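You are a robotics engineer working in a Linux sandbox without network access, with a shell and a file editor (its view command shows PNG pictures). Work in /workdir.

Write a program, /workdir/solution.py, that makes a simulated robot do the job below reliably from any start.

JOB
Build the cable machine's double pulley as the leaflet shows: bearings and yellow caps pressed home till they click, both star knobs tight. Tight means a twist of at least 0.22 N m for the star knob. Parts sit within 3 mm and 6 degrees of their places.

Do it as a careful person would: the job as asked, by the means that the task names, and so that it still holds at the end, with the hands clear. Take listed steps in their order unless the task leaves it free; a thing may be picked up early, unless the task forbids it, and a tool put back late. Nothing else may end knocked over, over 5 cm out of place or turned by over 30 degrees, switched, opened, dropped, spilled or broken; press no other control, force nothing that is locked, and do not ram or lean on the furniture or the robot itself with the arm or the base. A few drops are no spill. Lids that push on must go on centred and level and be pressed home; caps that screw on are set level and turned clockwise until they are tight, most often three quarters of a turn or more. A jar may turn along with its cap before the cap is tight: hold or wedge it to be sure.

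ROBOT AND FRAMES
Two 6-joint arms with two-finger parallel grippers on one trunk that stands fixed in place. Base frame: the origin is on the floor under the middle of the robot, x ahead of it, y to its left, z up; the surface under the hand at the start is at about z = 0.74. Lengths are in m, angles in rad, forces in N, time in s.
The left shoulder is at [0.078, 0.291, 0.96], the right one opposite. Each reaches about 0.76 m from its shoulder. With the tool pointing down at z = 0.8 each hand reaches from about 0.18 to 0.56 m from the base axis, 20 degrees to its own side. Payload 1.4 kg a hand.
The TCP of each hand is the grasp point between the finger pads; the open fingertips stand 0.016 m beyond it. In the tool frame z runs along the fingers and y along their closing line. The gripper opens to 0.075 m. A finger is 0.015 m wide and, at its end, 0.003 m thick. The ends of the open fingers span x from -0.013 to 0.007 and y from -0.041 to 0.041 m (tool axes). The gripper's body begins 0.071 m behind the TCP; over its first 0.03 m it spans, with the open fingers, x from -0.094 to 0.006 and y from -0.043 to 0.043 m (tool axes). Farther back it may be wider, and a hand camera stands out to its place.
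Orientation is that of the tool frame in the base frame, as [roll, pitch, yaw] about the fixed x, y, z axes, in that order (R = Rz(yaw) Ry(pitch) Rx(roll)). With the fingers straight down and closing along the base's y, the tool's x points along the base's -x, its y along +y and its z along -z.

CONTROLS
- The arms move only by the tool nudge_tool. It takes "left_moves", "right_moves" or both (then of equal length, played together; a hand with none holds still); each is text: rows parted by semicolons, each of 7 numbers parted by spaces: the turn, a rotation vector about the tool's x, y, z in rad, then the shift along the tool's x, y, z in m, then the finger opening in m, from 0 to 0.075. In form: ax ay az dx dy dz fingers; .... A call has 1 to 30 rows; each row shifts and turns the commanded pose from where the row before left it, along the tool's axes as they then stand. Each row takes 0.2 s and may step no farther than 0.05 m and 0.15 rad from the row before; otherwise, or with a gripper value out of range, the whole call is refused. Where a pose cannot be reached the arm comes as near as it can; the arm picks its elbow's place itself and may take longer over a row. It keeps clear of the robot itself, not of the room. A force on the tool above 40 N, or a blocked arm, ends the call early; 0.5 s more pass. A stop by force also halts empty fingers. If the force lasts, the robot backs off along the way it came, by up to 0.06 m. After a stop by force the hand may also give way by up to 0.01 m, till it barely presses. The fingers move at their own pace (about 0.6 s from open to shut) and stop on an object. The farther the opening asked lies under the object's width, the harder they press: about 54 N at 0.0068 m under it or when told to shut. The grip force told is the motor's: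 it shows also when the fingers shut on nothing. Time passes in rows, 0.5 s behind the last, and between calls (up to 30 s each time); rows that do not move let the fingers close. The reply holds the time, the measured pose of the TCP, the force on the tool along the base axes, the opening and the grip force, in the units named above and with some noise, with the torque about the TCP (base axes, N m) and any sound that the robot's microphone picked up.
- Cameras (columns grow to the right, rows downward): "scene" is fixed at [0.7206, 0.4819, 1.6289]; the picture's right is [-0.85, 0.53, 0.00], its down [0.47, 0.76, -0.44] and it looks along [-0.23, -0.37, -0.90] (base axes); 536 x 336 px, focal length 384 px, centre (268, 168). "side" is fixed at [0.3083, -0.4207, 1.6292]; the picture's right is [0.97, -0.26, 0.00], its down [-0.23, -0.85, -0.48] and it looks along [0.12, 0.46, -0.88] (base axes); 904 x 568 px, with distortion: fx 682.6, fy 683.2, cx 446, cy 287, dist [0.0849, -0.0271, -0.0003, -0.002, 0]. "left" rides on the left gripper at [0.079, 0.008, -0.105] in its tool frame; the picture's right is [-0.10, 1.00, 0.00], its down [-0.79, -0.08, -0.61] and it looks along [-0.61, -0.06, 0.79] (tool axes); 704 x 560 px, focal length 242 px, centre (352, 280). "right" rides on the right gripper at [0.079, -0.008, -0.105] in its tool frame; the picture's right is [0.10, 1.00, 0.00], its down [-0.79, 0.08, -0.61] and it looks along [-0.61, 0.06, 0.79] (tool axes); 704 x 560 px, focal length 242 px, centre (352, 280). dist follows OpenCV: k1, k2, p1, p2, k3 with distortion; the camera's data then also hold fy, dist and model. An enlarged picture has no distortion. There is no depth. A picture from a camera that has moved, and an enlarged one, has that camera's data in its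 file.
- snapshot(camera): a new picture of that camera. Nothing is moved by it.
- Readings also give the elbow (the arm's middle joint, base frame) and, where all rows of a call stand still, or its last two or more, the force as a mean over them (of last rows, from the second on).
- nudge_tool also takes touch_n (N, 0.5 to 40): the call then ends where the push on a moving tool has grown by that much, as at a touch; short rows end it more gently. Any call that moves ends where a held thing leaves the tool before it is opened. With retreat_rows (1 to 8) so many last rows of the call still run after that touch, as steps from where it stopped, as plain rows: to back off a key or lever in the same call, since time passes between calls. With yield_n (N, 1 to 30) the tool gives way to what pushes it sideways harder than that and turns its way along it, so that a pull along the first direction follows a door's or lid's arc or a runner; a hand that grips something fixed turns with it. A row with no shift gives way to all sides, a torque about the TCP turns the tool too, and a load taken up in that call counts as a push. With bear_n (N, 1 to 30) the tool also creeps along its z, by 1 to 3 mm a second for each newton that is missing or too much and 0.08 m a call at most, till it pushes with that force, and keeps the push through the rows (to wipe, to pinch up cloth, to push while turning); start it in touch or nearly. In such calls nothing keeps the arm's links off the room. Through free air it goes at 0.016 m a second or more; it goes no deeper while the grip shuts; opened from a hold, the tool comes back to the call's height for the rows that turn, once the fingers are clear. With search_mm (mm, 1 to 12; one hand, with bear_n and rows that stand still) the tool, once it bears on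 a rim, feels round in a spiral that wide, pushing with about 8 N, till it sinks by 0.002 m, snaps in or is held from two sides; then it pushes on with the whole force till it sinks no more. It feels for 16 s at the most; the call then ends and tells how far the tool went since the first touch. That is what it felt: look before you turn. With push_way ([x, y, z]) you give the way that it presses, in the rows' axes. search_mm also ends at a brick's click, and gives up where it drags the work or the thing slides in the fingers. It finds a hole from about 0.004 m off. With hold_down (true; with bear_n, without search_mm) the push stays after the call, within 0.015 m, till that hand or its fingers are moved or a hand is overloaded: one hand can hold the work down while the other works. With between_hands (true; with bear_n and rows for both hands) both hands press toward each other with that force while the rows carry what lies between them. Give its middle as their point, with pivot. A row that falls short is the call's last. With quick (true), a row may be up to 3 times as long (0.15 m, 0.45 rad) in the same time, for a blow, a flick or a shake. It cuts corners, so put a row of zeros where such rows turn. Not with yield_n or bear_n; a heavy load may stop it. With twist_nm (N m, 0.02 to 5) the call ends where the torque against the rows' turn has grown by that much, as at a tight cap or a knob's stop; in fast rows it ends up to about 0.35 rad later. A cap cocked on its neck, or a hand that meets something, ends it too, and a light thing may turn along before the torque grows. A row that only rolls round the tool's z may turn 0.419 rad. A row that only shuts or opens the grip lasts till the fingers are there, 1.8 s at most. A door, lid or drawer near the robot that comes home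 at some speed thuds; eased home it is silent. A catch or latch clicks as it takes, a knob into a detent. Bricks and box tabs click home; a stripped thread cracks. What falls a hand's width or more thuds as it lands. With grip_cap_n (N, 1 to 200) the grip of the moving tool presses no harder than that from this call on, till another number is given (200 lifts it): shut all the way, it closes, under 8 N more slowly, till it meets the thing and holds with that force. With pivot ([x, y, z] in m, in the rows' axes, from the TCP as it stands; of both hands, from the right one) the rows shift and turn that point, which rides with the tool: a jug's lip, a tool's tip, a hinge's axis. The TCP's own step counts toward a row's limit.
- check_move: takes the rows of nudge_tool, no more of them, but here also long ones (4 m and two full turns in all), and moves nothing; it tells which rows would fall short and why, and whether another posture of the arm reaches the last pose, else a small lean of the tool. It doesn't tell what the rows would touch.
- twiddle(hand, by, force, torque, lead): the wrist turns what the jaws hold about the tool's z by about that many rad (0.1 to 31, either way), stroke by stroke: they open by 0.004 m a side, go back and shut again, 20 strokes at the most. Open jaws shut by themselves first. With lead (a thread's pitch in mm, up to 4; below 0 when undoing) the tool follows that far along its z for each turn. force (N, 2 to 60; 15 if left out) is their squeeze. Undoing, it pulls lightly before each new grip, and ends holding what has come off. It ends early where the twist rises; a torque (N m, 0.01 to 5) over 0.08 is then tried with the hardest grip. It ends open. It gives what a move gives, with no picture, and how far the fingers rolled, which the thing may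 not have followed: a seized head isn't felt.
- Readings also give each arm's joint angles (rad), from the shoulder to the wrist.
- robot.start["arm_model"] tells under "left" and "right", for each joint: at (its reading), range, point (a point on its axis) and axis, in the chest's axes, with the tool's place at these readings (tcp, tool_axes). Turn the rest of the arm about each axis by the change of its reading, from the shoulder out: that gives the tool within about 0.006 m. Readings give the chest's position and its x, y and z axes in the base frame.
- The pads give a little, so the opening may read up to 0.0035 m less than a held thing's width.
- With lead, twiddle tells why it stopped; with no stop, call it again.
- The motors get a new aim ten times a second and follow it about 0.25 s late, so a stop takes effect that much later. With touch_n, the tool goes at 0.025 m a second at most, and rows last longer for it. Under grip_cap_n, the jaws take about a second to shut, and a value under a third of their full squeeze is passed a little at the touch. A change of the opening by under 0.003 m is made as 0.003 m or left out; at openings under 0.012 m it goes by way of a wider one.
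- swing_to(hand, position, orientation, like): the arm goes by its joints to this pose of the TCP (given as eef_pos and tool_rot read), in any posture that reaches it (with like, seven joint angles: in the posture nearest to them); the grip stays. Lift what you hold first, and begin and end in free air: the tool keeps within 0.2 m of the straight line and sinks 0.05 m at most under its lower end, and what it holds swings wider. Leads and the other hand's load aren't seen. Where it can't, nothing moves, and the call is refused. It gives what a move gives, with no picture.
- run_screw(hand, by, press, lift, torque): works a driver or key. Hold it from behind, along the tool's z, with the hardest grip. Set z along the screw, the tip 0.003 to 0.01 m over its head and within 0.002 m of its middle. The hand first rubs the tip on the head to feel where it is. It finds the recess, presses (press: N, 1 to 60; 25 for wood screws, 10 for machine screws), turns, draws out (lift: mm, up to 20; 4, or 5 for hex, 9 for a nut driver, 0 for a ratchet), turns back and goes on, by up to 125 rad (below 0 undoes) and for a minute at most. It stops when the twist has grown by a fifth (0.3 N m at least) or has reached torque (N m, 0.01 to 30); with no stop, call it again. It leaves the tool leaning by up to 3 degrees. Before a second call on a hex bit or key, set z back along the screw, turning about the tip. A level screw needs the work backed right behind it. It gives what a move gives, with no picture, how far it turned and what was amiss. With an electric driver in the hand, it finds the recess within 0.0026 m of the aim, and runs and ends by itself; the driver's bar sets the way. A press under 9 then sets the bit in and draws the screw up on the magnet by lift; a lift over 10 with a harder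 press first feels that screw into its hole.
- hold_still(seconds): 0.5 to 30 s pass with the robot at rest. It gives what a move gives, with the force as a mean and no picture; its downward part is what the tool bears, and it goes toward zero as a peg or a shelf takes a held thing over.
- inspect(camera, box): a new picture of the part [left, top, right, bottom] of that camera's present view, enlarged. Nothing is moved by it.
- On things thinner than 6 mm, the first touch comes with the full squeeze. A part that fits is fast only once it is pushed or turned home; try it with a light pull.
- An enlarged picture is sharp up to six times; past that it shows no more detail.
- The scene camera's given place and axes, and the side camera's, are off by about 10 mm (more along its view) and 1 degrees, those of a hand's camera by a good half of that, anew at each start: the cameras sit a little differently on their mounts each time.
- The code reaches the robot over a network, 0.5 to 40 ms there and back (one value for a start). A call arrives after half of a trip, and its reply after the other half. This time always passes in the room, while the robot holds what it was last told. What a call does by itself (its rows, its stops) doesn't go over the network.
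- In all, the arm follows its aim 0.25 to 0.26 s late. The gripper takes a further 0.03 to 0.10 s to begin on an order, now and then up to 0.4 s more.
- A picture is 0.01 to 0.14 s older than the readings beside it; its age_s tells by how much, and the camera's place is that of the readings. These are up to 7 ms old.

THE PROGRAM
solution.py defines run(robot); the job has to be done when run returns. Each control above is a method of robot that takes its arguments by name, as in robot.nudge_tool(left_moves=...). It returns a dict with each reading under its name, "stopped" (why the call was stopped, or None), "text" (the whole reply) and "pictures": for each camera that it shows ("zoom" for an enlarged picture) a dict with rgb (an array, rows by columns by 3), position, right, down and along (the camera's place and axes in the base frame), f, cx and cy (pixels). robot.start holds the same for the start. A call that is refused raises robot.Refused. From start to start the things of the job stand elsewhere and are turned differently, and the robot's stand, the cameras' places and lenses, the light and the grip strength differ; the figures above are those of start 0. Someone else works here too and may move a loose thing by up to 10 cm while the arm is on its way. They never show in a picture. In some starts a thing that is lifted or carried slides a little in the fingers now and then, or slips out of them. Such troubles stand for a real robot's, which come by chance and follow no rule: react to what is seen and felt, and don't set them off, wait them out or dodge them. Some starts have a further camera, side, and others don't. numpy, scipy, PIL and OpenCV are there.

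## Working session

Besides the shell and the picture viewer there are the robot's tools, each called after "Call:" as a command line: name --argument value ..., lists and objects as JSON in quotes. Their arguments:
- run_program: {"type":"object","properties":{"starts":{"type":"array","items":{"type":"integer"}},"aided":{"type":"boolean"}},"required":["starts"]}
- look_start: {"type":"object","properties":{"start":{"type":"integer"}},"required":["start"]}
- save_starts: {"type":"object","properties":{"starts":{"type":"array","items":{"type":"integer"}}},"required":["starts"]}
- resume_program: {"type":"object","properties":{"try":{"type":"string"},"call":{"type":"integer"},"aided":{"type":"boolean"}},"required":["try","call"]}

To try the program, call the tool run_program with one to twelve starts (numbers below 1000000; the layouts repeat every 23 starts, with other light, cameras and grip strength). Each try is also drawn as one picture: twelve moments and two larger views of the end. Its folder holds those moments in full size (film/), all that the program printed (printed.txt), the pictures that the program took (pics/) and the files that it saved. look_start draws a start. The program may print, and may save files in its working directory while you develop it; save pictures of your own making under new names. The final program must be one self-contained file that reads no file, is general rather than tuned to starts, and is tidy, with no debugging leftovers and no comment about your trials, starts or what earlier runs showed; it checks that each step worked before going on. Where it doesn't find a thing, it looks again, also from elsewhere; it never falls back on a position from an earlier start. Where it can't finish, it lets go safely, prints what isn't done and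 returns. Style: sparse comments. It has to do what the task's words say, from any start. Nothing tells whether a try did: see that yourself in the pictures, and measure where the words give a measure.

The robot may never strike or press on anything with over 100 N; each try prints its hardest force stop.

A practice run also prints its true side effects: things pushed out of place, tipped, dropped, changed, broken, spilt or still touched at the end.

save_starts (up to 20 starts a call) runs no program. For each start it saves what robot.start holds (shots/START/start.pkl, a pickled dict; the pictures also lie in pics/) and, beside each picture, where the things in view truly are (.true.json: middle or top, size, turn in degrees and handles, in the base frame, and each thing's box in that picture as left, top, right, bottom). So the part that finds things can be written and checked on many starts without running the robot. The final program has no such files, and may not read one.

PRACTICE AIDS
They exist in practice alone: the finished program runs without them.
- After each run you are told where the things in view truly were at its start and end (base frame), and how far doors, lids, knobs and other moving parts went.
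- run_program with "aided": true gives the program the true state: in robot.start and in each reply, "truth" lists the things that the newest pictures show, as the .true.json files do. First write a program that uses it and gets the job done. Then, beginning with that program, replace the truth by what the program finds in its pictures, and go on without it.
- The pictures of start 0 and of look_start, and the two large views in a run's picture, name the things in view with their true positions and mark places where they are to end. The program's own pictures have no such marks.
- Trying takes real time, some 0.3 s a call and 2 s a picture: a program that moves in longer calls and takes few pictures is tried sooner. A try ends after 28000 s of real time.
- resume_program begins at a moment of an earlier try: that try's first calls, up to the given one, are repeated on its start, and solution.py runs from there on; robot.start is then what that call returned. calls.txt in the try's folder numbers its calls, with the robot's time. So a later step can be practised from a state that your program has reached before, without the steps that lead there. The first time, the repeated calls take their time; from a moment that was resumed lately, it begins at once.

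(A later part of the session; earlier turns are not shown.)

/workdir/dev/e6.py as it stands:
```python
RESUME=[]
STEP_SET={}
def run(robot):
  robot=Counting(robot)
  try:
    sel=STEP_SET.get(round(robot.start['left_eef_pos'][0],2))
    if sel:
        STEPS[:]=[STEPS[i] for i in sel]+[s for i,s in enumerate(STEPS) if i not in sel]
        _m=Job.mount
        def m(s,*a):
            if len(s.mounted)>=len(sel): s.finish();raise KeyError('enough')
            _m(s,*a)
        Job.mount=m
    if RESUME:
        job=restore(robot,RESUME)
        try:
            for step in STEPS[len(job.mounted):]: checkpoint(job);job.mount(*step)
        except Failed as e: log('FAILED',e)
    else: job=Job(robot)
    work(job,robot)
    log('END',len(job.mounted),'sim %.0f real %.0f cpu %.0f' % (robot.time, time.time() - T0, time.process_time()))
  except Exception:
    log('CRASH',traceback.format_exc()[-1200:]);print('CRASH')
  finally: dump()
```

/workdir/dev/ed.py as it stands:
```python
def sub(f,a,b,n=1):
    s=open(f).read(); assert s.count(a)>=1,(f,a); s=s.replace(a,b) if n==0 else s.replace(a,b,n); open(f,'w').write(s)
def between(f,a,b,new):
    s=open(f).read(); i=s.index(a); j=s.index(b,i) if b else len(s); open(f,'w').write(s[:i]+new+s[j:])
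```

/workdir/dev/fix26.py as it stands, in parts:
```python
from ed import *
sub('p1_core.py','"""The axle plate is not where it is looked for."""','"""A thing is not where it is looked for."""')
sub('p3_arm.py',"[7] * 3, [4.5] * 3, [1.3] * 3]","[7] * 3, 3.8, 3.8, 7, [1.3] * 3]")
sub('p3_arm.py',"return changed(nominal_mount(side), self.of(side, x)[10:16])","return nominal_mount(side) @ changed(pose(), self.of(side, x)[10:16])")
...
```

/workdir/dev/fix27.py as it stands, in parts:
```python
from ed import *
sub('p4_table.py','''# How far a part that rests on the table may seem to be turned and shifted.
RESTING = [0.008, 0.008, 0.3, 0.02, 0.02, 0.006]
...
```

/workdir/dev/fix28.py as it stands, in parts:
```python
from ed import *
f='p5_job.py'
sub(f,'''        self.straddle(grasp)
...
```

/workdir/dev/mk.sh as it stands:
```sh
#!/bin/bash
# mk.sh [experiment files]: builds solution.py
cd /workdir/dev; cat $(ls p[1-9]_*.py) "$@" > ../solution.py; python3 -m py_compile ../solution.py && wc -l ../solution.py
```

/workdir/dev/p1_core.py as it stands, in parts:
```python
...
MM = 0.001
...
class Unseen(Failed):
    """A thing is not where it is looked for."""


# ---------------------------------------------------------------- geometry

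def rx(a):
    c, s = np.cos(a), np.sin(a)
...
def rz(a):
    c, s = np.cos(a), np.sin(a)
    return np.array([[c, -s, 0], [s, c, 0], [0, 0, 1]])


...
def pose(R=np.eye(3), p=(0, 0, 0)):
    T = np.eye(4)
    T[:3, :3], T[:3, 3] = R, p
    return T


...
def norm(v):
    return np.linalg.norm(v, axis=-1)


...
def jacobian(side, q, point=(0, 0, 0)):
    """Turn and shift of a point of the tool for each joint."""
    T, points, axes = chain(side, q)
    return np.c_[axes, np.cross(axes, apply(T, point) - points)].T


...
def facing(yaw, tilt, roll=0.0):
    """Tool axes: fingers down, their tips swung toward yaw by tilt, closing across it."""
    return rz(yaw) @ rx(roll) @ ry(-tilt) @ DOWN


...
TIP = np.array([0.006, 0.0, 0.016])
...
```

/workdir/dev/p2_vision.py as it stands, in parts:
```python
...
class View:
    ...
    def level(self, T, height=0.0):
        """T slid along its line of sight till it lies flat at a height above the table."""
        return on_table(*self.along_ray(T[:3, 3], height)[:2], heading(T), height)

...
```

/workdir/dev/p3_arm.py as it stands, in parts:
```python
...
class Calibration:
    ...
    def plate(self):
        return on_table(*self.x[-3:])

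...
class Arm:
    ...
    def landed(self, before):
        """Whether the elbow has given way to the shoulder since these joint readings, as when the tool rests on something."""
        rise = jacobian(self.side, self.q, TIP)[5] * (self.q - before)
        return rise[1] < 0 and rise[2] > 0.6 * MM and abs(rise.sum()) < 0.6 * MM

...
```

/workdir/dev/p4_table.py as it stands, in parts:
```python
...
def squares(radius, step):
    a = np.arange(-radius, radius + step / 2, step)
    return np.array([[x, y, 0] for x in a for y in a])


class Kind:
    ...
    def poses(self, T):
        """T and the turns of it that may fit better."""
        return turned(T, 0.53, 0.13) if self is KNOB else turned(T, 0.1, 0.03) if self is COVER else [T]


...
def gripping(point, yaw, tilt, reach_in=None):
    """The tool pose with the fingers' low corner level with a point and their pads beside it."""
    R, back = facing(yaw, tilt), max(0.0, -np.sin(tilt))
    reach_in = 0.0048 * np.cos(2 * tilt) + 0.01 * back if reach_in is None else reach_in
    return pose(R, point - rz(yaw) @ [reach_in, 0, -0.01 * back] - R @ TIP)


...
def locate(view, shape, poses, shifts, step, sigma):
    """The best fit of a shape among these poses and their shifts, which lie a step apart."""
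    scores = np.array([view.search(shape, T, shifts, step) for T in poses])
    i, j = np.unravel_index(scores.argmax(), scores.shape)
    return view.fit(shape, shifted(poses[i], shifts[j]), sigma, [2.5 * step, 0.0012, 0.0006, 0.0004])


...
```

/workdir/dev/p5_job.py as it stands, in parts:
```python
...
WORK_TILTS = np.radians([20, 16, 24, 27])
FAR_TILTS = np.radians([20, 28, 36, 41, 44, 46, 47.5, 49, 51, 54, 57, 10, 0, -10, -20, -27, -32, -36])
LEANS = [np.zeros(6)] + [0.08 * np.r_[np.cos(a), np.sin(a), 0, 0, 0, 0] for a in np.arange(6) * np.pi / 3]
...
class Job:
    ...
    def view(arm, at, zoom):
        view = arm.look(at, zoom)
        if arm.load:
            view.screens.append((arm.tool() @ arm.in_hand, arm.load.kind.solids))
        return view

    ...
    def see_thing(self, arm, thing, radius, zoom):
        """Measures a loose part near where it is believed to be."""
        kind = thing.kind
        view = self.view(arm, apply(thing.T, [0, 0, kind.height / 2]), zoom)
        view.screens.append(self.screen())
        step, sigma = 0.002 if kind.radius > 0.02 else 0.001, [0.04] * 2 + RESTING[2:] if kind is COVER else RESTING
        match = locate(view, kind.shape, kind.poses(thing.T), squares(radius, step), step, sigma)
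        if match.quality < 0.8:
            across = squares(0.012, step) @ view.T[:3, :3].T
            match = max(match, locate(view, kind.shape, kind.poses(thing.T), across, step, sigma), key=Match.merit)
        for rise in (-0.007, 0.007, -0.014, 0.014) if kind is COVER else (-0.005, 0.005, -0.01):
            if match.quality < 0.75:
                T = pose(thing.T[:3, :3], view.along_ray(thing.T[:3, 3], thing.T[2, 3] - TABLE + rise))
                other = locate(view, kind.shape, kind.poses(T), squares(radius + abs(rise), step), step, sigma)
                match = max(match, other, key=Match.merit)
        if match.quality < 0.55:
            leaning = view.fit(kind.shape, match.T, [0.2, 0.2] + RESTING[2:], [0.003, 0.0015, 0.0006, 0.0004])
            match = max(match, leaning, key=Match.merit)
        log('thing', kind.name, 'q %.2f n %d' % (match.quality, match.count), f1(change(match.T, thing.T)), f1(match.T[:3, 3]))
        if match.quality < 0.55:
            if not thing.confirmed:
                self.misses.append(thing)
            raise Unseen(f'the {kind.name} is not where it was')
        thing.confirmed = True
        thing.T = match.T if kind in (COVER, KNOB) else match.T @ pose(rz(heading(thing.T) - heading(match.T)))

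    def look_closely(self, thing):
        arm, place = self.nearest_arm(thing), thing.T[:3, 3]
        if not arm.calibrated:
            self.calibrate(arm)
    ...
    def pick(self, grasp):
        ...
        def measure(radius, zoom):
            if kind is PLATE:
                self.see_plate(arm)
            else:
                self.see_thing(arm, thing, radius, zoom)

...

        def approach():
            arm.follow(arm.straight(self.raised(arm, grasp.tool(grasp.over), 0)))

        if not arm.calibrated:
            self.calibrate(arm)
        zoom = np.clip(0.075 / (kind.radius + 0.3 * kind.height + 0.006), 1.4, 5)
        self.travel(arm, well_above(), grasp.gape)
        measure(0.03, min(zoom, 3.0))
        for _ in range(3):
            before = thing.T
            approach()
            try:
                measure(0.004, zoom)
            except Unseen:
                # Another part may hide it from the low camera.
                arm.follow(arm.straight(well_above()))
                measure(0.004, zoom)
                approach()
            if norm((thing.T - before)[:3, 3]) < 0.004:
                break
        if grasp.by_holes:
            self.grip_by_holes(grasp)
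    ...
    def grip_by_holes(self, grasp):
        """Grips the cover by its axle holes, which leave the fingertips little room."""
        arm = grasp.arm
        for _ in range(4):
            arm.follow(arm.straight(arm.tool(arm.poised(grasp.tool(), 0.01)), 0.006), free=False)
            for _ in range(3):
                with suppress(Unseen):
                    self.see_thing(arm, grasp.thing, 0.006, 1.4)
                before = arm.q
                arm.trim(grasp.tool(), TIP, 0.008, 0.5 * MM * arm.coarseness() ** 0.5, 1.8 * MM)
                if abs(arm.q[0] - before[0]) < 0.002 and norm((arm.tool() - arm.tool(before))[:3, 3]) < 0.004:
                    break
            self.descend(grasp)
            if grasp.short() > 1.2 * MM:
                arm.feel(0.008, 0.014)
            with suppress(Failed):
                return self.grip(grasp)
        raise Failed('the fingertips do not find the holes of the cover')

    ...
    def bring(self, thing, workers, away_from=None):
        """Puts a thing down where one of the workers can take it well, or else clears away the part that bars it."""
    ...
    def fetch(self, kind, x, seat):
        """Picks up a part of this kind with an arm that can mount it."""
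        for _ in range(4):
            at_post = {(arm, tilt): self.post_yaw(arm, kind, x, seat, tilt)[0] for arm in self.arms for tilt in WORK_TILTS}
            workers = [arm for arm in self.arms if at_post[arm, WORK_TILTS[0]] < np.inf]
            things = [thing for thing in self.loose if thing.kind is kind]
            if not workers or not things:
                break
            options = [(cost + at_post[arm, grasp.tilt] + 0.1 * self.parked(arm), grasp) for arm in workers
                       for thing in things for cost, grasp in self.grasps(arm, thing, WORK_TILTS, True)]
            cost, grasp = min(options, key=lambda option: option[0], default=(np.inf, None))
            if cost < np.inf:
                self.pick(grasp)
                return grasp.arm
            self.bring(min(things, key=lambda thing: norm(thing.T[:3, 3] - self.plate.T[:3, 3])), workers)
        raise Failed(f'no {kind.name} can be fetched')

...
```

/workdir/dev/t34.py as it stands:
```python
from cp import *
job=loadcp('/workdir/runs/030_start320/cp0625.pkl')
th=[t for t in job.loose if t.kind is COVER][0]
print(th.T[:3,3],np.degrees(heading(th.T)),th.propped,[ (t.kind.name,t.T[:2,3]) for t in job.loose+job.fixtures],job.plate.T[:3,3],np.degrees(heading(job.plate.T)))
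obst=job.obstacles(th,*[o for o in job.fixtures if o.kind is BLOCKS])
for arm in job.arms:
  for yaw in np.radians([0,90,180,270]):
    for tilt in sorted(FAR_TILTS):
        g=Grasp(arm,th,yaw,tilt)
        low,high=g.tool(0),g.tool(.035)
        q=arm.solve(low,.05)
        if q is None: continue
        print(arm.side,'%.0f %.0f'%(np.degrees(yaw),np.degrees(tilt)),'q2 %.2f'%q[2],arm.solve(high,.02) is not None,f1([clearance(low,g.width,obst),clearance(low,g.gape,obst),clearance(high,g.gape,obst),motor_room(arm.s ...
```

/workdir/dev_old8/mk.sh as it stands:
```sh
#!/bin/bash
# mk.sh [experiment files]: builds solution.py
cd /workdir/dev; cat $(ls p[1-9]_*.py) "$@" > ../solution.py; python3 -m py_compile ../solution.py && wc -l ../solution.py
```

```bash
cd /workdir/dev; cat > fix31.py <<'E'
from ed import *
sub('p5_job.py','FAR_TILTS = np.radians([20, 28, 36, 41, 44,','FAR_TILTS = np.radians([20, 24, 28, 30, 32, 34, 36, 38.5, 41, 44,')
sub('p4_table.py','''    R, back = facing(yaw, tilt), max(0.0, -np.sin(tilt))
    reach_in = 0.0048 * np.cos(2 * tilt) + 0.01 * back if reach_in is None else reach_in
    return pose(R, point - rz(yaw) @ [reach_in, 0, -0.01 * back] - R @ TIP)''','''    R, back = facing(yaw, tilt), max(0.0, -np.sin(tilt))
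    reach_in = 0.0048 * np.cos(2 * tilt) + 0.012 * back if reach_in is None else reach_in
    return pose(R, point - rz(yaw) @ [reach_in, 0, -0.017 * back] - R @ TIP)''')
sub('p3_arm.py','''        rise = jacobian(self.side, self.q, TIP)[5] * (self.q - before)
        return rise[1] < 0 and rise[2] > 0.6 * MM and abs(rise.sum()) < 0.6 * MM''','''        rise = jacobian(self.side, self.q, TIP)[5] * (self.q - before)
        return rise[1] < 0 and (rise[2] > 0.6 * MM or self.q[2] < before[2] - 0.004) and abs(rise.sum()) < 0.6 * MM''')
sub('p1_core.py','''    """A thing is not where it is looked for."""
''','''    """A thing is not where it is looked for."""


class Displaced(Failed):
    """A thing is found so far from where it was that the grip has to be chosen anew."""
''')
sub('p5_job.py','''        match = locate(view, kind.shape, kind.poses(thing.T), squares(radius, step), step, sigma)
''','''
        def around(radius):
            shifts = squares(radius, step)
            for apart in [(other.T - thing.T)[:3, 3] for other in self.loose if other.kind is kind and other is not thing]:
                shifts = shifts[shifts @ apart < 0.6 * apart @ apart]
            return shifts

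        match = locate(view, kind.shape, kind.poses(thing.T), around(radius), step, sigma)
''')
sub('p5_job.py','squares(radius + abs(rise), step), step, sigma)','around(radius + abs(rise)), step, sigma)')
sub('p5_job.py','''        thing.confirmed = True
''','''        thing.confirmed = True
        sight = match.T[:3, 3] - view.T[:3, 3]
        if sight[2] < -0.9 * norm(sight) and not thing.propped:
            # From straight above, the picture does not tell the height.
            match.T = view.level(match.T)
''')
sub('p5_job.py','''        measure(0.03, min(zoom, 3.0))
''','''        before = thing.T
        measure(0.03, min(zoom, 3.0))
        if norm((thing.T - before)[:2, 3]) > 0.018:
            raise Displaced(f'the {kind.name} has been moved')
''')
sub('p5_job.py','''        for _ in range(4):
            at_post =''','''        for _ in range(6):
            at_post =''')
sub('p5_job.py','''            if cost < np.inf:
                self.pick(grasp)
                return grasp.arm
            self.bring(min(things, key=lambda thing: norm(thing.T[:3, 3] - self.plate.T[:3, 3])), workers)
''','''            with suppress(Displaced):
                if cost < np.inf:
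                    self.pick(grasp)
                    return grasp.arm
                self.bring(min(things, key=lambda thing: norm(thing.T[:3, 3] - self.plate.T[:3, 3])), workers)
''')
E
python3 fix31.py; sed -n 160,192p p1_core.py; cat >> t34.py <<'E'
def pick(g): print('pick',g.thing.kind.name,g.thing.T[:2,3],g.arm.side,np.degrees([g.yaw,g.tilt]))
job.pick=pick;job.put_down=lambda a,T:print('put',T[:3,3]);job.look_closely=lambda t:None
t=time.time();job.bring(th,job.arms);print(time.time()-t)
E
python3 t34.py | grep -v right
```

```text
def facing(yaw, tilt, roll=0.0):
    """Tool axes: fingers down, their tips swung toward yaw by tilt, closing across it."""
    return rz(yaw) @ rx(roll) @ ry(-tilt) @ DOWN


def bearing_from(side, p):
    return np.arctan2(p[1] - SHOULDER[side][1], p[0] - SHOULDER[side][0])


def nominal_mount(side):
    s = SIGN[side]
    return pose(rz(0.098 * s) @ ry(-0.6587) @ rz(np.pi / 2), (0.0792, 0.0077 * s, -0.105))


# ---------------------------------------------------------------- the hand's shape

TIP = np.array([0.006, 0.0, 0.016])


def hand_distance(P, opening):
    """Lower bound of the distance from points (tool axes) to fingers and gripper body."""
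    x, y, back = P[..., 0], np.abs(P[..., 1]), TIP[2] - P[..., 2]
    out = y - opening / 2
    thick = np.minimum(0.003 + np.maximum(0.16 * back, 0.42 * (back - 0.0135)), 0.024)
    finger = np.maximum.reduce([-back, back - 0.09, x - 0.0065, (-0.0045 - 0.86 * back - x) * 0.76,
                                -out, (out - thick) * 0.92])
    body = np.maximum.reduce([0.087 - back, back - 0.26, x - 0.0065, -0.094 - x, y - 0.046])
    return np.minimum(finger, body)
[0.6033 0.0625 0.754 ] -91.16547207934552 True [('cover plate', array([0.6033, 0.0625])), ('cap', array([ 0.6394, -0.0911])), ('cap', array([ 0.5572, -0.1712])), ('cap', array([ 0.4488, -0.311 ])), ('star knob', array([ 0.2782, -0.0328])), ('star knob', array([ 0.487 , -0.2387])), ('leaflet', array([0.7208, 0.0702])), ('blocks', array([0.6024, 0.0806]))] [ 0.4156 -0.021   0.7401] -120.37202874254105
left 90 28 q2 0.50 False [12.6 12.6 45.5 152.5]
left 90 30 q2 0.67 True [7.9 7.9 40.7 158.4]
left 90 32 q2 0.79 True [3.2 3.2 35.9 164.2]
left 90 34 q2 0.89 True [-1.3 -1.3 31.1 169.9]
left 90 36 q2 0.97 True [-5.6 -5.6 26.3 172.0]
left 90 38 q2 1.07 True [-10.3 -10.3 20.3 166.1]
left 90 41 q2 1.15 True [-13.8 -13.8 14.3 160.0]
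left 90 44 q2 1.24 True [-15.0 -15.0 7.2 152.7]
left 90 46 q2 1.29 True [-16.0 -16.0 2.4 147.6]
left 90 48 q2 1.33 True [-18.2 -18.2 -1.0 143.9]
left 90 49 q2 1.36 True [-19.3 -19.3 -4.3 140.0]
left 90 51 q2 1.41 True [-19.3 -19.3 -8.5 134.9]
left 90 54 q2 1.47 True [-19.3 -19.3 -13.5 127.0]
left 90 57 q2 1.52 True [-18.9 -18.9 -15.4 119.1]
pick cover plate [0.6033 0.0625] left [90. 30.]
put [0.49 0.2  0.74]
0.6040880680084229
```

```bash
cd /workdir/dev; sed -i 's/shifts @ apart < 0.6 \* apart @ apart/shifts @ apart <= 0.6 * apart @ apart/' p5_job.py; ./mk.sh hooks.py e6.py; python3 final.py /tmp/final_try.py
```

```text
2179 ../solution.py
once: ['run']
undefined: set()
unused in leaflet_shape {'_eye'}
unused in shape {'_eye'}
2049 lines; >120: 50 >140: 0 max 130
```

Call:
run_program --starts '[419,435,415,416,417,421,425,426,427,429,430,436]'

```text
start 419: the program ran to its end; ended at 2067 s after 1242 calls; force stops 0; side effects: none; picture: runs/031_start419/film.png
truly, at the start (base frame, m): axle plate middle [0.337, 0.344, 0.77], turned -134.0 degrees; axle spacer middle [0.536, 0.272, 0.744], turned 87.0 degrees; axle spacer middle [0.242, 0.698, 0.744], turned 122.0 degrees; cable sheave middle [0.204, 0.56, 0.749], turned 171.0 degrees; axle spacer middle [0.42, 0.728, 0.744], turned 137.0 degrees; axle spacer middle [0.128, 0.68, 0.744], turned 179.0 degrees; cable sheave middle [0.426, 0.587, 0.749], turned -44.0 degrees; guard sleeve middle [0.459, 0.063, 0.757], turned 177.0 degrees; guard sleeve middle [0.623, 0.313, 0.757], turned 155.0 degrees; guard sleeve middle [0.654, 0.291, 0.757], turned 110.0 degrees; cover plate middle [0.514, 0.459, 0.756], turned -42.0 degrees; ball bearing middle [0.481, 0.292, 0.744], turned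 -171.0 degrees; star knob middle [0.343, 0.117, 0.752], turned -109.0 degrees; ball bearing middle [0.217, 0.335, 0.744], turned 96.0 degrees; star knob middle [0.5, 0.364, 0.752], turned -29.0 degrees; post cap middle [0.584, 0.157, 0.747], turned -90.0 degrees
truly, at the end (base frame, m): axle plate middle [0.409, 0.373, 0.77], turned -90.0 degrees; axle spacer middle [0.409, 0.332, 0.749], turned 176.0 degrees; axle spacer middle [0.409, 0.332, 0.775], turned 152.0 degrees; cable sheave middle [0.409, 0.413, 0.762], turned -128.0 degrees; axle spacer middle [0.409, 0.414, 0.775], turned -148.0 degrees; axle spacer middle [0.409, 0.414, 0.749], turned -165.0 degrees; cable sheave middle [0.409, 0.331, 0.762], turned 1.0 degrees; guard sleeve middle [0.41, 0.292, 0.762], turned 117.0 degrees; guard sleeve middle [0.408, 0.372, 0.762], turned -114.0 degrees; guard sleeve middle [0.409, 0.453, 0.762], turned -162.0 degrees; cover plate middle [0.409, 0.372, 0.782], turned 91.0 degrees; ball bearing middle [0.409, 0.331, 0.766], turned -82.0 degrees; star knob middle [0.409, 0.414, 0.796], turned -42.0 degrees; ball bearing middle [0.409, 0.413, 0.766], turned 141.0 degrees; star knob middle [0.409, 0.332, 0.796], turned 68.0 degrees; post cap middle [0.41, 0.292, 0.792], turned 16.0 degrees
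The double pulley is built.

start 435: the program ran to its end; ended at 2349 s after 1381 calls; force stops 0; side effects: none; picture: runs/031_start435/film.png
truly, at the start (base frame, m): axle plate middle [0.494, 0.07, 0.77], turned -88.0 degrees; axle spacer middle [0.391, 0.219, 0.744], turned -82.0 degrees; axle spacer middle [0.681, 0.267, 0.744], turned -145.0 degrees; cable sheave middle [0.476, 0.34, 0.749], turned -88.0 degrees; axle spacer middle [0.709, 0.405, 0.744], turned 172.0 degrees; axle spacer middle [0.411, 0.317, 0.744], turned 68.0 degrees; cable sheave middle [0.469, 0.245, 0.749], turned 67.0 degrees; guard sleeve middle [0.679, 0.026, 0.757], turned -32.0 degrees; guard sleeve middle [0.363, -0.005, 0.757], turned 18.0 degrees; guard sleeve middle [0.427, -0.195, 0.757], turned 61.0 degrees; cover plate middle [0.602, 0.083, 0.756], turned -91.0 degrees; ball bearing middle [0.597, -0.045, 0.744], turned -1.0 degrees; star knob middle [0.282, -0.032, 0.752], turned 69.0 degrees; ball bearing middle [0.363, 0.062, 0.744], turned 36.0 degrees; star knob middle [0.491, -0.233, 0.752], turned 179.0 degrees; post cap middle [0.56, -0.166, 0.747], turned 161.0 degrees
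truly, at the end (base frame, m): axle plate middle [0.43, 0.005, 0.77], turned -110.0 degrees; axle spacer middle [0.444, 0.044, 0.749], turned -179.0 degrees; axle spacer middle [0.444, 0.044, 0.775], turned 106.0 degrees; cable sheave middle [0.444, 0.044, 0.762], turned 162.0 degrees; axle spacer middle [0.416, -0.033, 0.775], turned 63.0 degrees; axle spacer middle [0.416, -0.033, 0.749], turned -41.0 degrees; cable sheave middle [0.416, -0.033, 0.762], turned -35.0 degrees; guard sleeve middle [0.403, -0.071, 0.762], turned -106.0 degrees; guard sleeve middle [0.459, 0.081, 0.762], turned 42.0 degrees; guard sleeve middle [0.431, 0.005, 0.762], turned 115.0 degrees; cover plate middle [0.431, 0.005, 0.782], turned 70.0 degrees; ball bearing middle [0.416, -0.033, 0.766], turned 40.0 degrees; star knob middle [0.416, -0.033, 0.796], turned 37.0 degrees; ball bearing middle [0.444, 0.044, 0.766], turned 45.0 degrees; star knob middle [0.445, 0.044, 0.796], turned 174.0 degrees; post cap middle [0.43, 0.005, 0.792], turned -145.0 degrees
The double pulley is built.

start 415: the program ran to its end; ended at 2260 s after 1346 calls; force stops 0; side effects: none; picture: runs/031_start415/film.png
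truly, at the start (base frame, m): axle plate middle [0.305, 0.154, 0.77], turned 178.0 degrees; axle spacer middle [0.563, 0.169, 0.744], turned -130.0 degrees; axle spacer middle [0.496, 0.255, 0.744], turned 34.0 degrees; cable sheave middle [0.506, 0.431, 0.749], turned -72.0 degrees; axle spacer middle [0.355, 0.388, 0.744], turned 74.0 degrees; axle spacer middle [0.529, 0.318, 0.744], turned 135.0 degrees; cable sheave middle [0.509, 0.574, 0.749], turned -6.0 degrees; guard sleeve middle [0.631, -0.084, 0.757], turned -28.0 degrees; guard sleeve middle [0.544, 0.031, 0.757], turned 89.0 degrees; guard sleeve middle [0.361, -0.009, 0.757], turned -132.0 degrees; cover plate middle [0.66, 0.11, 0.756], turned -88.0 degrees; ball bearing middle [0.48, 0.099, 0.744], turned 116.0 degrees; star knob middle [0.536, -0.292, 0.752], turned -16.0 degrees; ball bearing middle [0.571, 0.236, 0.744], turned 155.0 degrees; star knob middle [0.523, -0.051, 0.752], turned -84.0 degrees; post cap middle [0.565, -0.141, 0.747], turned -1.0 degrees
truly, at the end (base frame, m): axle plate middle [0.34, 0.075, 0.77], turned -121.0 degrees; axle spacer middle [0.319, 0.04, 0.749], turned 126.0 degrees; axle spacer middle [0.361, 0.11, 0.749], turned 93.0 degrees; cable sheave middle [0.361, 0.11, 0.762], turned -27.0 degrees; axle spacer middle [0.318, 0.04, 0.775], turned -61.0 degrees; axle spacer middle [0.361, 0.11, 0.775], turned -165.0 degrees; cable sheave middle [0.318, 0.04, 0.762], turned -156.0 degrees; guard sleeve middle [0.381, 0.145, 0.762], turned 15.0 degrees; guard sleeve middle [0.34, 0.075, 0.762], turned 118.0 degrees; guard sleeve middle [0.298, 0.005, 0.762], turned -118.0 degrees; cover plate middle [0.341, 0.075, 0.782], turned -121.0 degrees; ball bearing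 middle [0.318, 0.04, 0.766], turned 131.0 degrees; star knob middle [0.319, 0.04, 0.796], turned -1.0 degrees; ball bearing middle [0.361, 0.11, 0.766], turned -149.0 degrees; star knob middle [0.361, 0.11, 0.796], turned -48.0 degrees; post cap middle [0.298, 0.005, 0.792], turned 47.0 degrees
The double pulley is built.

start 416: the program ran to its end; ended at 2236 s after 1320 calls; force stops 0; side effects: none; picture: runs/031_start416/film.png
truly, at the start (base frame, m): axle plate middle [0.486, 0.064, 0.77], turned -86.0 degrees; axle spacer middle [0.567, 0.224, 0.744], turned -60.0 degrees; axle spacer middle [0.364, 0.057, 0.744], turned 26.0 degrees; cable sheave middle [0.562, 0.31, 0.749], turned 54.0 degrees; axle spacer middle [0.276, 0.228, 0.744], turned 98.0 degrees; axle spacer middle [0.49, 0.188, 0.744], turned 20.0 degrees; cable sheave middle [0.54, 0.462, 0.749], turned -61.0 degrees; guard sleeve middle [0.573, -0.106, 0.757], turned -168.0 degrees; guard sleeve middle [0.381, -0.185, 0.757], turned 97.0 degrees; guard sleeve middle [0.622, -0.207, 0.757], turned 51.0 degrees; cover plate middle [0.646, 0.083, 0.756], turned -92.0 degrees; ball bearing middle [0.379, 0.139, 0.744], turned 17.0 degrees; star knob middle [0.349, -0.009, 0.752], turned -15.0 degrees; ball bearing middle [0.648, 0.268, 0.744], turned 4.0 degrees; star knob middle [0.645, -0.274, 0.752], turned -174.0 degrees; post cap middle [0.671, -0.151, 0.747], turned -162.0 degrees
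truly, at the end (base frame, m): axle plate middle [0.284, 0.057, 0.77], turned -106.0 degrees; axle spacer middle [0.273, 0.018, 0.775], turned -150.0 degrees; axle spacer middle [0.296, 0.097, 0.749], turned 76.0 degrees; cable sheave middle [0.296, 0.097, 0.762], turned -53.0 degrees; axle spacer middle [0.296, 0.097, 0.775], turned 95.0 degrees; axle spacer middle [0.273, 0.017, 0.749], turned -70.0 degrees; cable sheave middle [0.273, 0.018, 0.762], turned 178.0 degrees; guard sleeve middle [0.284, 0.058, 0.762], turned -109.0 degrees; guard sleeve middle [0.306, 0.135, 0.762], turned 155.0 degrees; guard sleeve middle [0.262, -0.021, 0.762], turned 111.0 degrees; cover plate middle [0.284, 0.058, 0.782], turned 74.0 degrees; ball bearing middle [0.296, 0.097, 0.766], turned 30.0 degrees; star knob middle [0.295, 0.097, 0.796], turned -121.0 degrees; ball bearing middle [0.273, 0.018, 0.766], turned -102.0 degrees; star knob middle [0.273, 0.018, 0.796], turned -82.0 degrees; post cap middle [0.262, -0.021, 0.792], turned -102.0 degrees
The double pulley is built.

start 417: the program ran to its end; ended at 2308 s after 1387 calls; force stops 0; side effects: none; picture: runs/031_start417/film.png
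truly, at the start (base frame, m): axle plate middle [0.377, 0.177, 0.77], turned 62.0 degrees; axle spacer middle [0.44, 0.053, 0.744], turned 150.0 degrees; axle spacer middle [0.428, 0.323, 0.744], turned -22.0 degrees; cable sheave middle [0.505, 0.33, 0.749], turned -175.0 degrees; axle spacer middle [0.532, 0.152, 0.744], turned -145.0 degrees; axle spacer middle [0.668, 0.288, 0.744], turned 179.0 degrees; cable sheave middle [0.694, 0.452, 0.749], turned 73.0 degrees; guard sleeve middle [0.392, 0.037, 0.757], turned -28.0 degrees; guard sleeve middle [0.666, -0.251, 0.757], turned -94.0 degrees; guard sleeve middle [0.628, -0.077, 0.757], turned -123.0 degrees; cover plate middle [0.621, 0.088, 0.756], turned -91.0 degrees; ball bearing middle [0.507, 0.259, 0.744], turned -72.0 degrees; star knob middle [0.404, -0.211, 0.752], turned 88.0 degrees; ball bearing middle [0.525, 0.5, 0.744], turned 103.0 degrees; star knob middle [0.529, 0.085, 0.752], turned 43.0 degrees; post cap middle [0.571, -0.178, 0.747], turned 42.0 degrees
truly, at the end (base frame, m): axle plate middle [0.31, -0.005, 0.77], turned 74.0 degrees; axle spacer middle [0.299, -0.044, 0.749], turned 179.0 degrees; axle spacer middle [0.322, 0.034, 0.749], turned -127.0 degrees; cable sheave middle [0.298, -0.044, 0.762], turned 79.0 degrees; axle spacer middle [0.299, -0.044, 0.775], turned 125.0 degrees; axle spacer middle [0.322, 0.035, 0.775], turned 73.0 degrees; cable sheave middle [0.321, 0.035, 0.762], turned -48.0 degrees; guard sleeve middle [0.288, -0.083, 0.762], turned -89.0 degrees; guard sleeve middle [0.333, 0.073, 0.762], turned -20.0 degrees; guard sleeve middle [0.31, -0.005, 0.762], turned -80.0 degrees; cover plate middle [0.31, -0.005, 0.782], turned 74.0 degrees; ball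 bearing middle [0.298, -0.044, 0.766], turned -179.0 degrees; star knob middle [0.299, -0.044, 0.796], turned 155.0 degrees; ball bearing middle [0.321, 0.035, 0.766], turned -18.0 degrees; star knob middle [0.322, 0.035, 0.796], turned -50.0 degrees; post cap middle [0.287, -0.083, 0.792], turned 105.0 degrees
The double pulley is built.

start 421: the program ran to its end; ended at 2227 s after 1344 calls; force stops 0; side effects: none; picture: runs/031_start421/film.png
truly, at the start (base frame, m): axle plate middle [0.559, 0.056, 0.77], turned -93.0 degrees; axle spacer middle [0.669, 0.283, 0.744], turned -79.0 degrees; axle spacer middle [0.461, 0.188, 0.744], turned -139.0 degrees; cable sheave middle [0.445, 0.286, 0.749], turned 146.0 degrees; axle spacer middle [0.388, 0.043, 0.744], turned 172.0 degrees; axle spacer middle [0.564, 0.207, 0.744], turned 150.0 degrees; cable sheave middle [0.748, 0.314, 0.749], turned 112.0 degrees; guard sleeve middle [0.499, -0.049, 0.757], turned -74.0 degrees; guard sleeve middle [0.515, -0.327, 0.757], turned -159.0 degrees; guard sleeve middle [0.657, -0.326, 0.757], turned 35.0 degrees; cover plate middle [0.682, 0.149, 0.756], turned -92.0 degrees; ball bearing middle [0.567, 0.487, 0.744], turned 119.0 degrees; star knob middle [0.48, 0.076, 0.752], turned 100.0 degrees; ball bearing middle [0.505, 0.41, 0.744], turned -130.0 degrees; star knob middle [0.471, -0.214, 0.752], turned -86.0 degrees; post cap middle [0.476, -0.263, 0.747], turned 8.0 degrees
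truly, at the end (base frame, m): axle plate middle [0.334, 0.008, 0.77], turned -61.0 degrees; axle spacer middle [0.314, 0.044, 0.775], turned -139.0 degrees; axle spacer middle [0.354, -0.028, 0.749], turned 175.0 degrees; cable sheave middle [0.353, -0.028, 0.762], turned 85.0 degrees; axle spacer middle [0.354, -0.028, 0.775], turned 128.0 degrees; axle spacer middle [0.315, 0.044, 0.749], turned 103.0 degrees; cable sheave middle [0.314, 0.044, 0.762], turned 51.0 degrees; guard sleeve middle [0.373, -0.062, 0.762], turned -106.0 degrees; guard sleeve middle [0.334, 0.008, 0.762], turned -44.0 degrees; guard sleeve middle [0.295, 0.079, 0.762], turned 155.0 degrees; cover plate middle [0.333, 0.008, 0.782], turned 119.0 degrees; ball bearing middle [0.314, 0.044, 0.766], turned 30.0 degrees; star knob middle [0.354, -0.028, 0.796], turned 99.0 degrees; ball bearing middle [0.353, -0.028, 0.766], turned 160.0 degrees; star knob middle [0.314, 0.044, 0.796], turned -18.0 degrees; post cap middle [0.295, 0.079, 0.792], turned 126.0 degrees
The double pulley is built.

start 425: the program ran to its end; ended at 2147 s after 1268 calls; force stops 0; side effects: none; picture: runs/031_start425/film.png
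truly, at the start (base frame, m): axle plate middle [0.498, -0.031, 0.77], turned -87.0 degrees; axle spacer middle [0.406, 0.113, 0.744], turned 8.0 degrees; axle spacer middle [0.417, 0.052, 0.744], turned -109.0 degrees; cable sheave middle [0.631, 0.166, 0.749], turned 53.0 degrees; axle spacer middle [0.661, 0.038, 0.744], turned 163.0 degrees; axle spacer middle [0.348, -0.072, 0.744], turned -123.0 degrees; cable sheave middle [0.446, 0.314, 0.749], turned 38.0 degrees; guard sleeve middle [0.435, -0.478, 0.757], turned -66.0 degrees; guard sleeve middle [0.653, -0.056, 0.757], turned -173.0 degrees; guard sleeve middle [0.426, -0.196, 0.757], turned 176.0 degrees; cover plate middle [0.582, -0.034, 0.756], turned -95.0 degrees; ball bearing middle [0.535, 0.255, 0.744], turned 36.0 degrees; star knob middle [0.541, -0.273, 0.752], turned 135.0 degrees; ball bearing middle [0.426, -0.063, 0.744], turned -32.0 degrees; star knob middle [0.455, -0.334, 0.752], turned -92.0 degrees; post cap middle [0.616, -0.225, 0.747], turned 65.0 degrees
truly, at the end (base frame, m): axle plate middle [0.285, -0.004, 0.77], turned -106.0 degrees; axle spacer middle [0.296, 0.036, 0.775], turned -61.0 degrees; axle spacer middle [0.296, 0.036, 0.749], turned -79.0 degrees; cable sheave middle [0.273, -0.043, 0.762], turned -21.0 degrees; axle spacer middle [0.273, -0.043, 0.775], turned 59.0 degrees; axle spacer middle [0.273, -0.043, 0.749], turned -93.0 degrees; cable sheave middle [0.296, 0.036, 0.762], turned -67.0 degrees; guard sleeve middle [0.285, -0.004, 0.762], turned 38.0 degrees; guard sleeve middle [0.262, -0.082, 0.762], turned -114.0 degrees; guard sleeve middle [0.307, 0.074, 0.762], turned -125.0 degrees; cover plate middle [0.285, -0.004, 0.782], turned -106.0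 degrees; ball bearing middle [0.273, -0.043, 0.766], turned -70.0 degrees; star knob middle [0.274, -0.043, 0.796], turned -165.0 degrees; ball bearing middle [0.296, 0.036, 0.766], turned 12.0 degrees; star knob middle [0.296, 0.036, 0.796], turned -23.0 degrees; post cap middle [0.263, -0.082, 0.792], turned 122.0 degrees
The double pulley is built.

start 426: the program ran to its end; ended at 2282 s after 1385 calls; force stops 0; side effects: none; picture: runs/031_start426/film.png
truly, at the start (base frame, m): axle plate middle [0.521, 0.101, 0.77], turned -69.0 degrees; axle spacer middle [0.34, 0.101, 0.744], turned 95.0 degrees; axle spacer middle [0.44, 0.434, 0.744], turned -27.0 degrees; cable sheave middle [0.277, 0.288, 0.749], turned 78.0 degrees; axle spacer middle [0.452, 0.307, 0.744], turned -45.0 degrees; axle spacer middle [0.589, 0.274, 0.744], turned 127.0 degrees; cable sheave middle [0.409, 0.226, 0.749], turned -77.0 degrees; guard sleeve middle [0.675, -0.171, 0.757], turned -90.0 degrees; guard sleeve middle [0.616, -0.084, 0.757], turned 116.0 degrees; guard sleeve middle [0.678, -0.056, 0.757], turned 112.0 degrees; cover plate middle [0.652, 0.079, 0.756], turned -95.0 degrees; ball bearing middle [0.406, 0.118, 0.744], turned 28.0 degrees; star knob middle [0.379, -0.307, 0.752], turned -35.0 degrees; ball bearing middle [0.498, 0.372, 0.744], turned -136.0 degrees; star knob middle [0.363, 0.005, 0.752], turned -144.0 degrees; post cap middle [0.416, -0.11, 0.747], turned -70.0 degrees
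truly, at the end (base frame, m): axle plate middle [0.29, 0.005, 0.77], turned -92.0 degrees; axle spacer middle [0.288, -0.036, 0.775], turned 137.0 degrees; axle spacer middle [0.291, 0.046, 0.749], turned -148.0 degrees; cable sheave middle [0.288, -0.036, 0.762], turned 62.0 degrees; axle spacer middle [0.288, -0.035, 0.749], turned -136.0 degrees; axle spacer middle [0.291, 0.046, 0.775], turned 34.0 degrees; cable sheave middle [0.291, 0.046, 0.762], turned -153.0 degrees; guard sleeve middle [0.286, -0.076, 0.762], turned -16.0 degrees; guard sleeve middle [0.292, 0.086, 0.762], turned 173.0 degrees; guard sleeve middle [0.289, 0.005, 0.762], turned 168.0 degrees; cover plate middle [0.29, 0.004, 0.782], turned 88.0 degrees; ball bearing middle [0.291, 0.046, 0.766], turned -31.0 degrees; star knob middle [0.291, 0.046, 0.796], turned 13.0 degrees; ball bearing middle [0.288, -0.036, 0.766], turned 117.0 degrees; star knob middle [0.288, -0.036, 0.796], turned -63.0 degrees; post cap middle [0.293, 0.086, 0.792], turned -12.0 degrees
The double pulley is built.

start 427: the program ran to its end; ended at 2464 s after 1424 calls; force stops 0; side effects: none; picture: runs/031_start427/film.png
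truly, at the start (base frame, m): axle plate middle [0.502, 0.08, 0.77], turned -75.0 degrees; axle spacer middle [0.589, 0.144, 0.744], turned 76.0 degrees; axle spacer middle [0.448, 0.209, 0.744], turned -160.0 degrees; cable sheave middle [0.635, 0.207, 0.749], turned 72.0 degrees; axle spacer middle [0.297, 0.185, 0.744], turned -96.0 degrees; axle spacer middle [0.35, 0.228, 0.744], turned 64.0 degrees; cable sheave middle [0.525, 0.287, 0.749], turned -71.0 degrees; guard sleeve middle [0.413, 0.037, 0.757], turned -101.0 degrees; guard sleeve middle [0.368, 0.034, 0.757], turned -105.0 degrees; guard sleeve middle [0.495, -0.162, 0.757], turned -101.0 degrees; cover plate middle [0.612, 0.014, 0.756], turned -97.0 degrees; ball bearing middle [0.55, 0.411, 0.744], turned -72.0 degrees; star knob middle [0.442, -0.237, 0.752], turned -17.0 degrees; ball bearing middle [0.496, 0.372, 0.744], turned -73.0 degrees; star knob middle [0.648, -0.4, 0.752], turned -174.0 degrees; post cap middle [0.323, -0.02, 0.747], turned 41.0 degrees
truly, at the end (base frame, m): axle plate middle [0.246, 0.014, 0.77], turned -89.0 degrees; axle spacer middle [0.247, -0.027, 0.775], turned -13.0 degrees; axle spacer middle [0.247, -0.027, 0.749], turned 127.0 degrees; cable sheave middle [0.247, -0.026, 0.762], turned 15.0 degrees; axle spacer middle [0.244, 0.056, 0.775], turned -66.0 degrees; axle spacer middle [0.245, 0.055, 0.749], turned -12.0 degrees; cable sheave middle [0.244, 0.056, 0.762], turned -159.0 degrees; guard sleeve middle [0.244, 0.095, 0.762], turned -54.0 degrees; guard sleeve middle [0.248, -0.066, 0.762], turned -148.0 degrees; guard sleeve middle [0.246, 0.014, 0.762], turned -24.0 degrees; cover plate middle [0.246, 0.014, 0.782], turned -88.0 degrees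; ball bearing middle [0.244, 0.056, 0.766], turned -178.0 degrees; star knob middle [0.245, 0.055, 0.796], turned 52.0 degrees; ball bearing middle [0.247, -0.026, 0.766], turned -178.0 degrees; star knob middle [0.247, -0.027, 0.796], turned -88.0 degrees; post cap middle [0.248, -0.067, 0.792], turned 27.0 degrees
The double pulley is built.

start 429: the program ran to its end; ended at 9107 s after 1659 calls; force stops 0; side effects: none; picture: runs/031_start429/film.png
truly, at the start (base frame, m): axle plate middle [0.518, -0.033, 0.77], turned -87.0 degrees; axle spacer middle [0.37, 0.188, 0.744], turned -41.0 degrees; axle spacer middle [0.455, -0.211, 0.744], turned -51.0 degrees; cable sheave middle [0.347, 0.065, 0.749], turned -95.0 degrees; axle spacer middle [0.352, 0.272, 0.744], turned 6.0 degrees; axle spacer middle [0.493, 0.097, 0.744], turned -127.0 degrees; cable sheave middle [0.556, 0.197, 0.749], turned 177.0 degrees; guard sleeve middle [0.451, -0.253, 0.757], turned -41.0 degrees; guard sleeve middle [0.556, -0.188, 0.757], turned -22.0 degrees; guard sleeve middle [0.37, -0.325, 0.757], turned 125.0 degrees; cover plate middle [0.623, 0.051, 0.756], turned -78.0 degrees; ball bearing middle [0.667, -0.137, 0.744], turned 84.0 degrees; star knob middle [0.368, -0.024, 0.752], turned 106.0 degrees; ball bearing middle [0.471, 0.249, 0.744], turned -55.0 degrees; star knob middle [0.526, -0.306, 0.752], turned -47.0 degrees; post cap middle [0.622, -0.315, 0.747], turned -122.0 degrees
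truly, at the end (base frame, m): axle plate middle [0.319, 0.047, 0.763], turned -69.0 degrees; axle spacer middle [0.37, 0.188, 0.744], turned -41.0 degrees; axle spacer middle [0.455, -0.211, 0.744], turned -51.0 degrees; cable sheave middle [0.349, 0.104, 0.749], turned -93.0 degrees; axle spacer middle [0.352, 0.272, 0.744], turned 6.0 degrees; axle spacer middle [0.493, 0.097, 0.744], turned -127.0 degrees; cable sheave middle [0.556, 0.197, 0.749], turned 177.0 degrees; guard sleeve middle [0.451, -0.253, 0.757], turned -41.0 degrees; guard sleeve middle [0.556, -0.188, 0.757], turned -22.0 degrees; guard sleeve middle [0.37, -0.325, 0.757], turned 125.0 degrees; cover plate middle [0.623, 0.051, 0.756], turned -78.0 degrees; ball bearing middle [0.667, -0.137, 0.744], turned 84.0 degrees; star knob middle [0.442, 0.066, 0.752], turned 133.0 degrees; ball bearing middle [0.471, 0.249, 0.744], turned -55.0 degrees; star knob middle [0.526, -0.306, 0.752], turned -47.0 degrees; post cap middle [0.622, -0.315, 0.747], turned -122.0 degrees
Not mounted: 4 x spacer, 2 x sheave, 2 x bearing, 3 x sleeve, 1 x cover plate, 2 x star knob, 3 x cap

start 430: the program ran to its end; ended at 2236 s after 1283 calls; force stops 0; side effects: none; picture: runs/031_start430/film.png
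truly, at the start (base frame, m): axle plate middle [0.479, -0.1, 0.77], turned -87.0 degrees; axle spacer middle [0.639, 0.138, 0.744], turned 73.0 degrees; axle spacer middle [0.43, 0.102, 0.744], turned -12.0 degrees; cable sheave middle [0.387, 0.256, 0.749], turned 129.0 degrees; axle spacer middle [0.498, 0.069, 0.744], turned 146.0 degrees; axle spacer middle [0.666, -0.112, 0.744], turned -124.0 degrees; cable sheave middle [0.55, 0.138, 0.749], turned 14.0 degrees; guard sleeve middle [0.686, 0.097, 0.757], turned 101.0 degrees; guard sleeve middle [0.358, 0.019, 0.757], turned 65.0 degrees; guard sleeve middle [0.548, -0.245, 0.757], turned 129.0 degrees; cover plate middle [0.601, -0.008, 0.756], turned -91.0 degrees; ball bearing middle [0.643, 0.357, 0.744], turned 10.0 degrees; star knob middle [0.509, -0.484, 0.752], turned 46.0 degrees; ball bearing middle [0.363, 0.076, 0.744], turned -61.0 degrees; star knob middle [0.285, -0.091, 0.752], turned 65.0 degrees; post cap middle [0.654, -0.26, 0.747], turned 128.0 degrees
truly, at the end (base frame, m): axle plate middle [0.288, 0.06, 0.77], turned -104.0 degrees; axle spacer middle [0.297, 0.1, 0.775], turned -17.0 degrees; axle spacer middle [0.298, 0.099, 0.749], turned 19.0 degrees; cable sheave middle [0.278, 0.021, 0.762], turned 25.0 degrees; axle spacer middle [0.278, 0.02, 0.749], turned 71.0 degrees; axle spacer middle [0.278, 0.021, 0.775], turned -49.0 degrees; cable sheave middle [0.297, 0.1, 0.762], turned -76.0 degrees; guard sleeve middle [0.269, -0.018, 0.762], turned 12.0 degrees; guard sleeve middle [0.308, 0.139, 0.762], turned 95.0 degrees; guard sleeve middle [0.288, 0.06, 0.762], turned -154.0 degrees; cover plate middle [0.289, 0.061, 0.782], turned -104.0 degrees; ball bearing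 middle [0.278, 0.021, 0.766], turned -95.0 degrees; star knob middle [0.298, 0.1, 0.796], turned 159.0 degrees; ball bearing middle [0.297, 0.1, 0.766], turned -135.0 degrees; star knob middle [0.278, 0.02, 0.796], turned 16.0 degrees; post cap middle [0.268, -0.018, 0.792], turned -159.0 degrees
The double pulley is built.

start 436: the program ran to its end; ended at 2189 s after 1309 calls; force stops 0; side effects: none; picture: runs/031_start436/film.png
truly, at the start (base frame, m): axle plate middle [0.53, 0.05, 0.77], turned -90.0 degrees; axle spacer middle [0.574, 0.213, 0.744], turned -107.0 degrees; axle spacer middle [0.382, 0.389, 0.744], turned 118.0 degrees; cable sheave middle [0.252, 0.295, 0.749], turned 167.0 degrees; axle spacer middle [0.4, 0.151, 0.744], turned 35.0 degrees; axle spacer middle [0.662, 0.232, 0.744], turned -117.0 degrees; cable sheave middle [0.532, 0.313, 0.749], turned 67.0 degrees; guard sleeve middle [0.522, -0.09, 0.757], turned -118.0 degrees; guard sleeve middle [0.615, -0.246, 0.757], turned 106.0 degrees; guard sleeve middle [0.601, 0.108, 0.757], turned 132.0 degrees; cover plate middle [0.669, 0.088, 0.756], turned -89.0 degrees; ball bearing middle [0.588, -0.107, 0.744], turned -142.0 degrees; star knob middle [0.59, -0.355, 0.752], turned -119.0 degrees; ball bearing middle [0.516, 0.519, 0.744], turned -126.0 degrees; star knob middle [0.642, -0.193, 0.752], turned -127.0 degrees; post cap middle [0.475, 0.165, 0.747], turned 117.0 degrees
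truly, at the end (base frame, m): axle plate middle [0.312, 0.004, 0.77], turned -107.0 degrees; axle spacer middle [0.324, 0.043, 0.775], turned 146.0 degrees; axle spacer middle [0.324, 0.043, 0.749], turned -3.0 degrees; cable sheave middle [0.299, -0.035, 0.762], turned -31.0 degrees; axle spacer middle [0.3, -0.036, 0.749], turned -58.0 degrees; axle spacer middle [0.299, -0.036, 0.775], turned 137.0 degrees; cable sheave middle [0.323, 0.043, 0.762], turned -42.0 degrees; guard sleeve middle [0.335, 0.081, 0.762], turned -74.0 degrees; guard sleeve middle [0.311, 0.004, 0.762], turned 178.0 degrees; guard sleeve middle [0.288, -0.073, 0.762], turned 40.0 degrees; cover plate middle [0.311, 0.004, 0.782], turned 73.0 degrees; ball bearing middle [0.323, 0.043, 0.766], turned -83.0 degrees; star knob middle [0.324, 0.043, 0.796], turned -61.0 degrees; ball bearing middle [0.299, -0.035, 0.766], turned 96.0 degrees; star knob middle [0.3, -0.035, 0.796], turned -78.0 degrees; post cap middle [0.312, 0.004, 0.792], turned 24.0 degrees
The double pulley is built.
```

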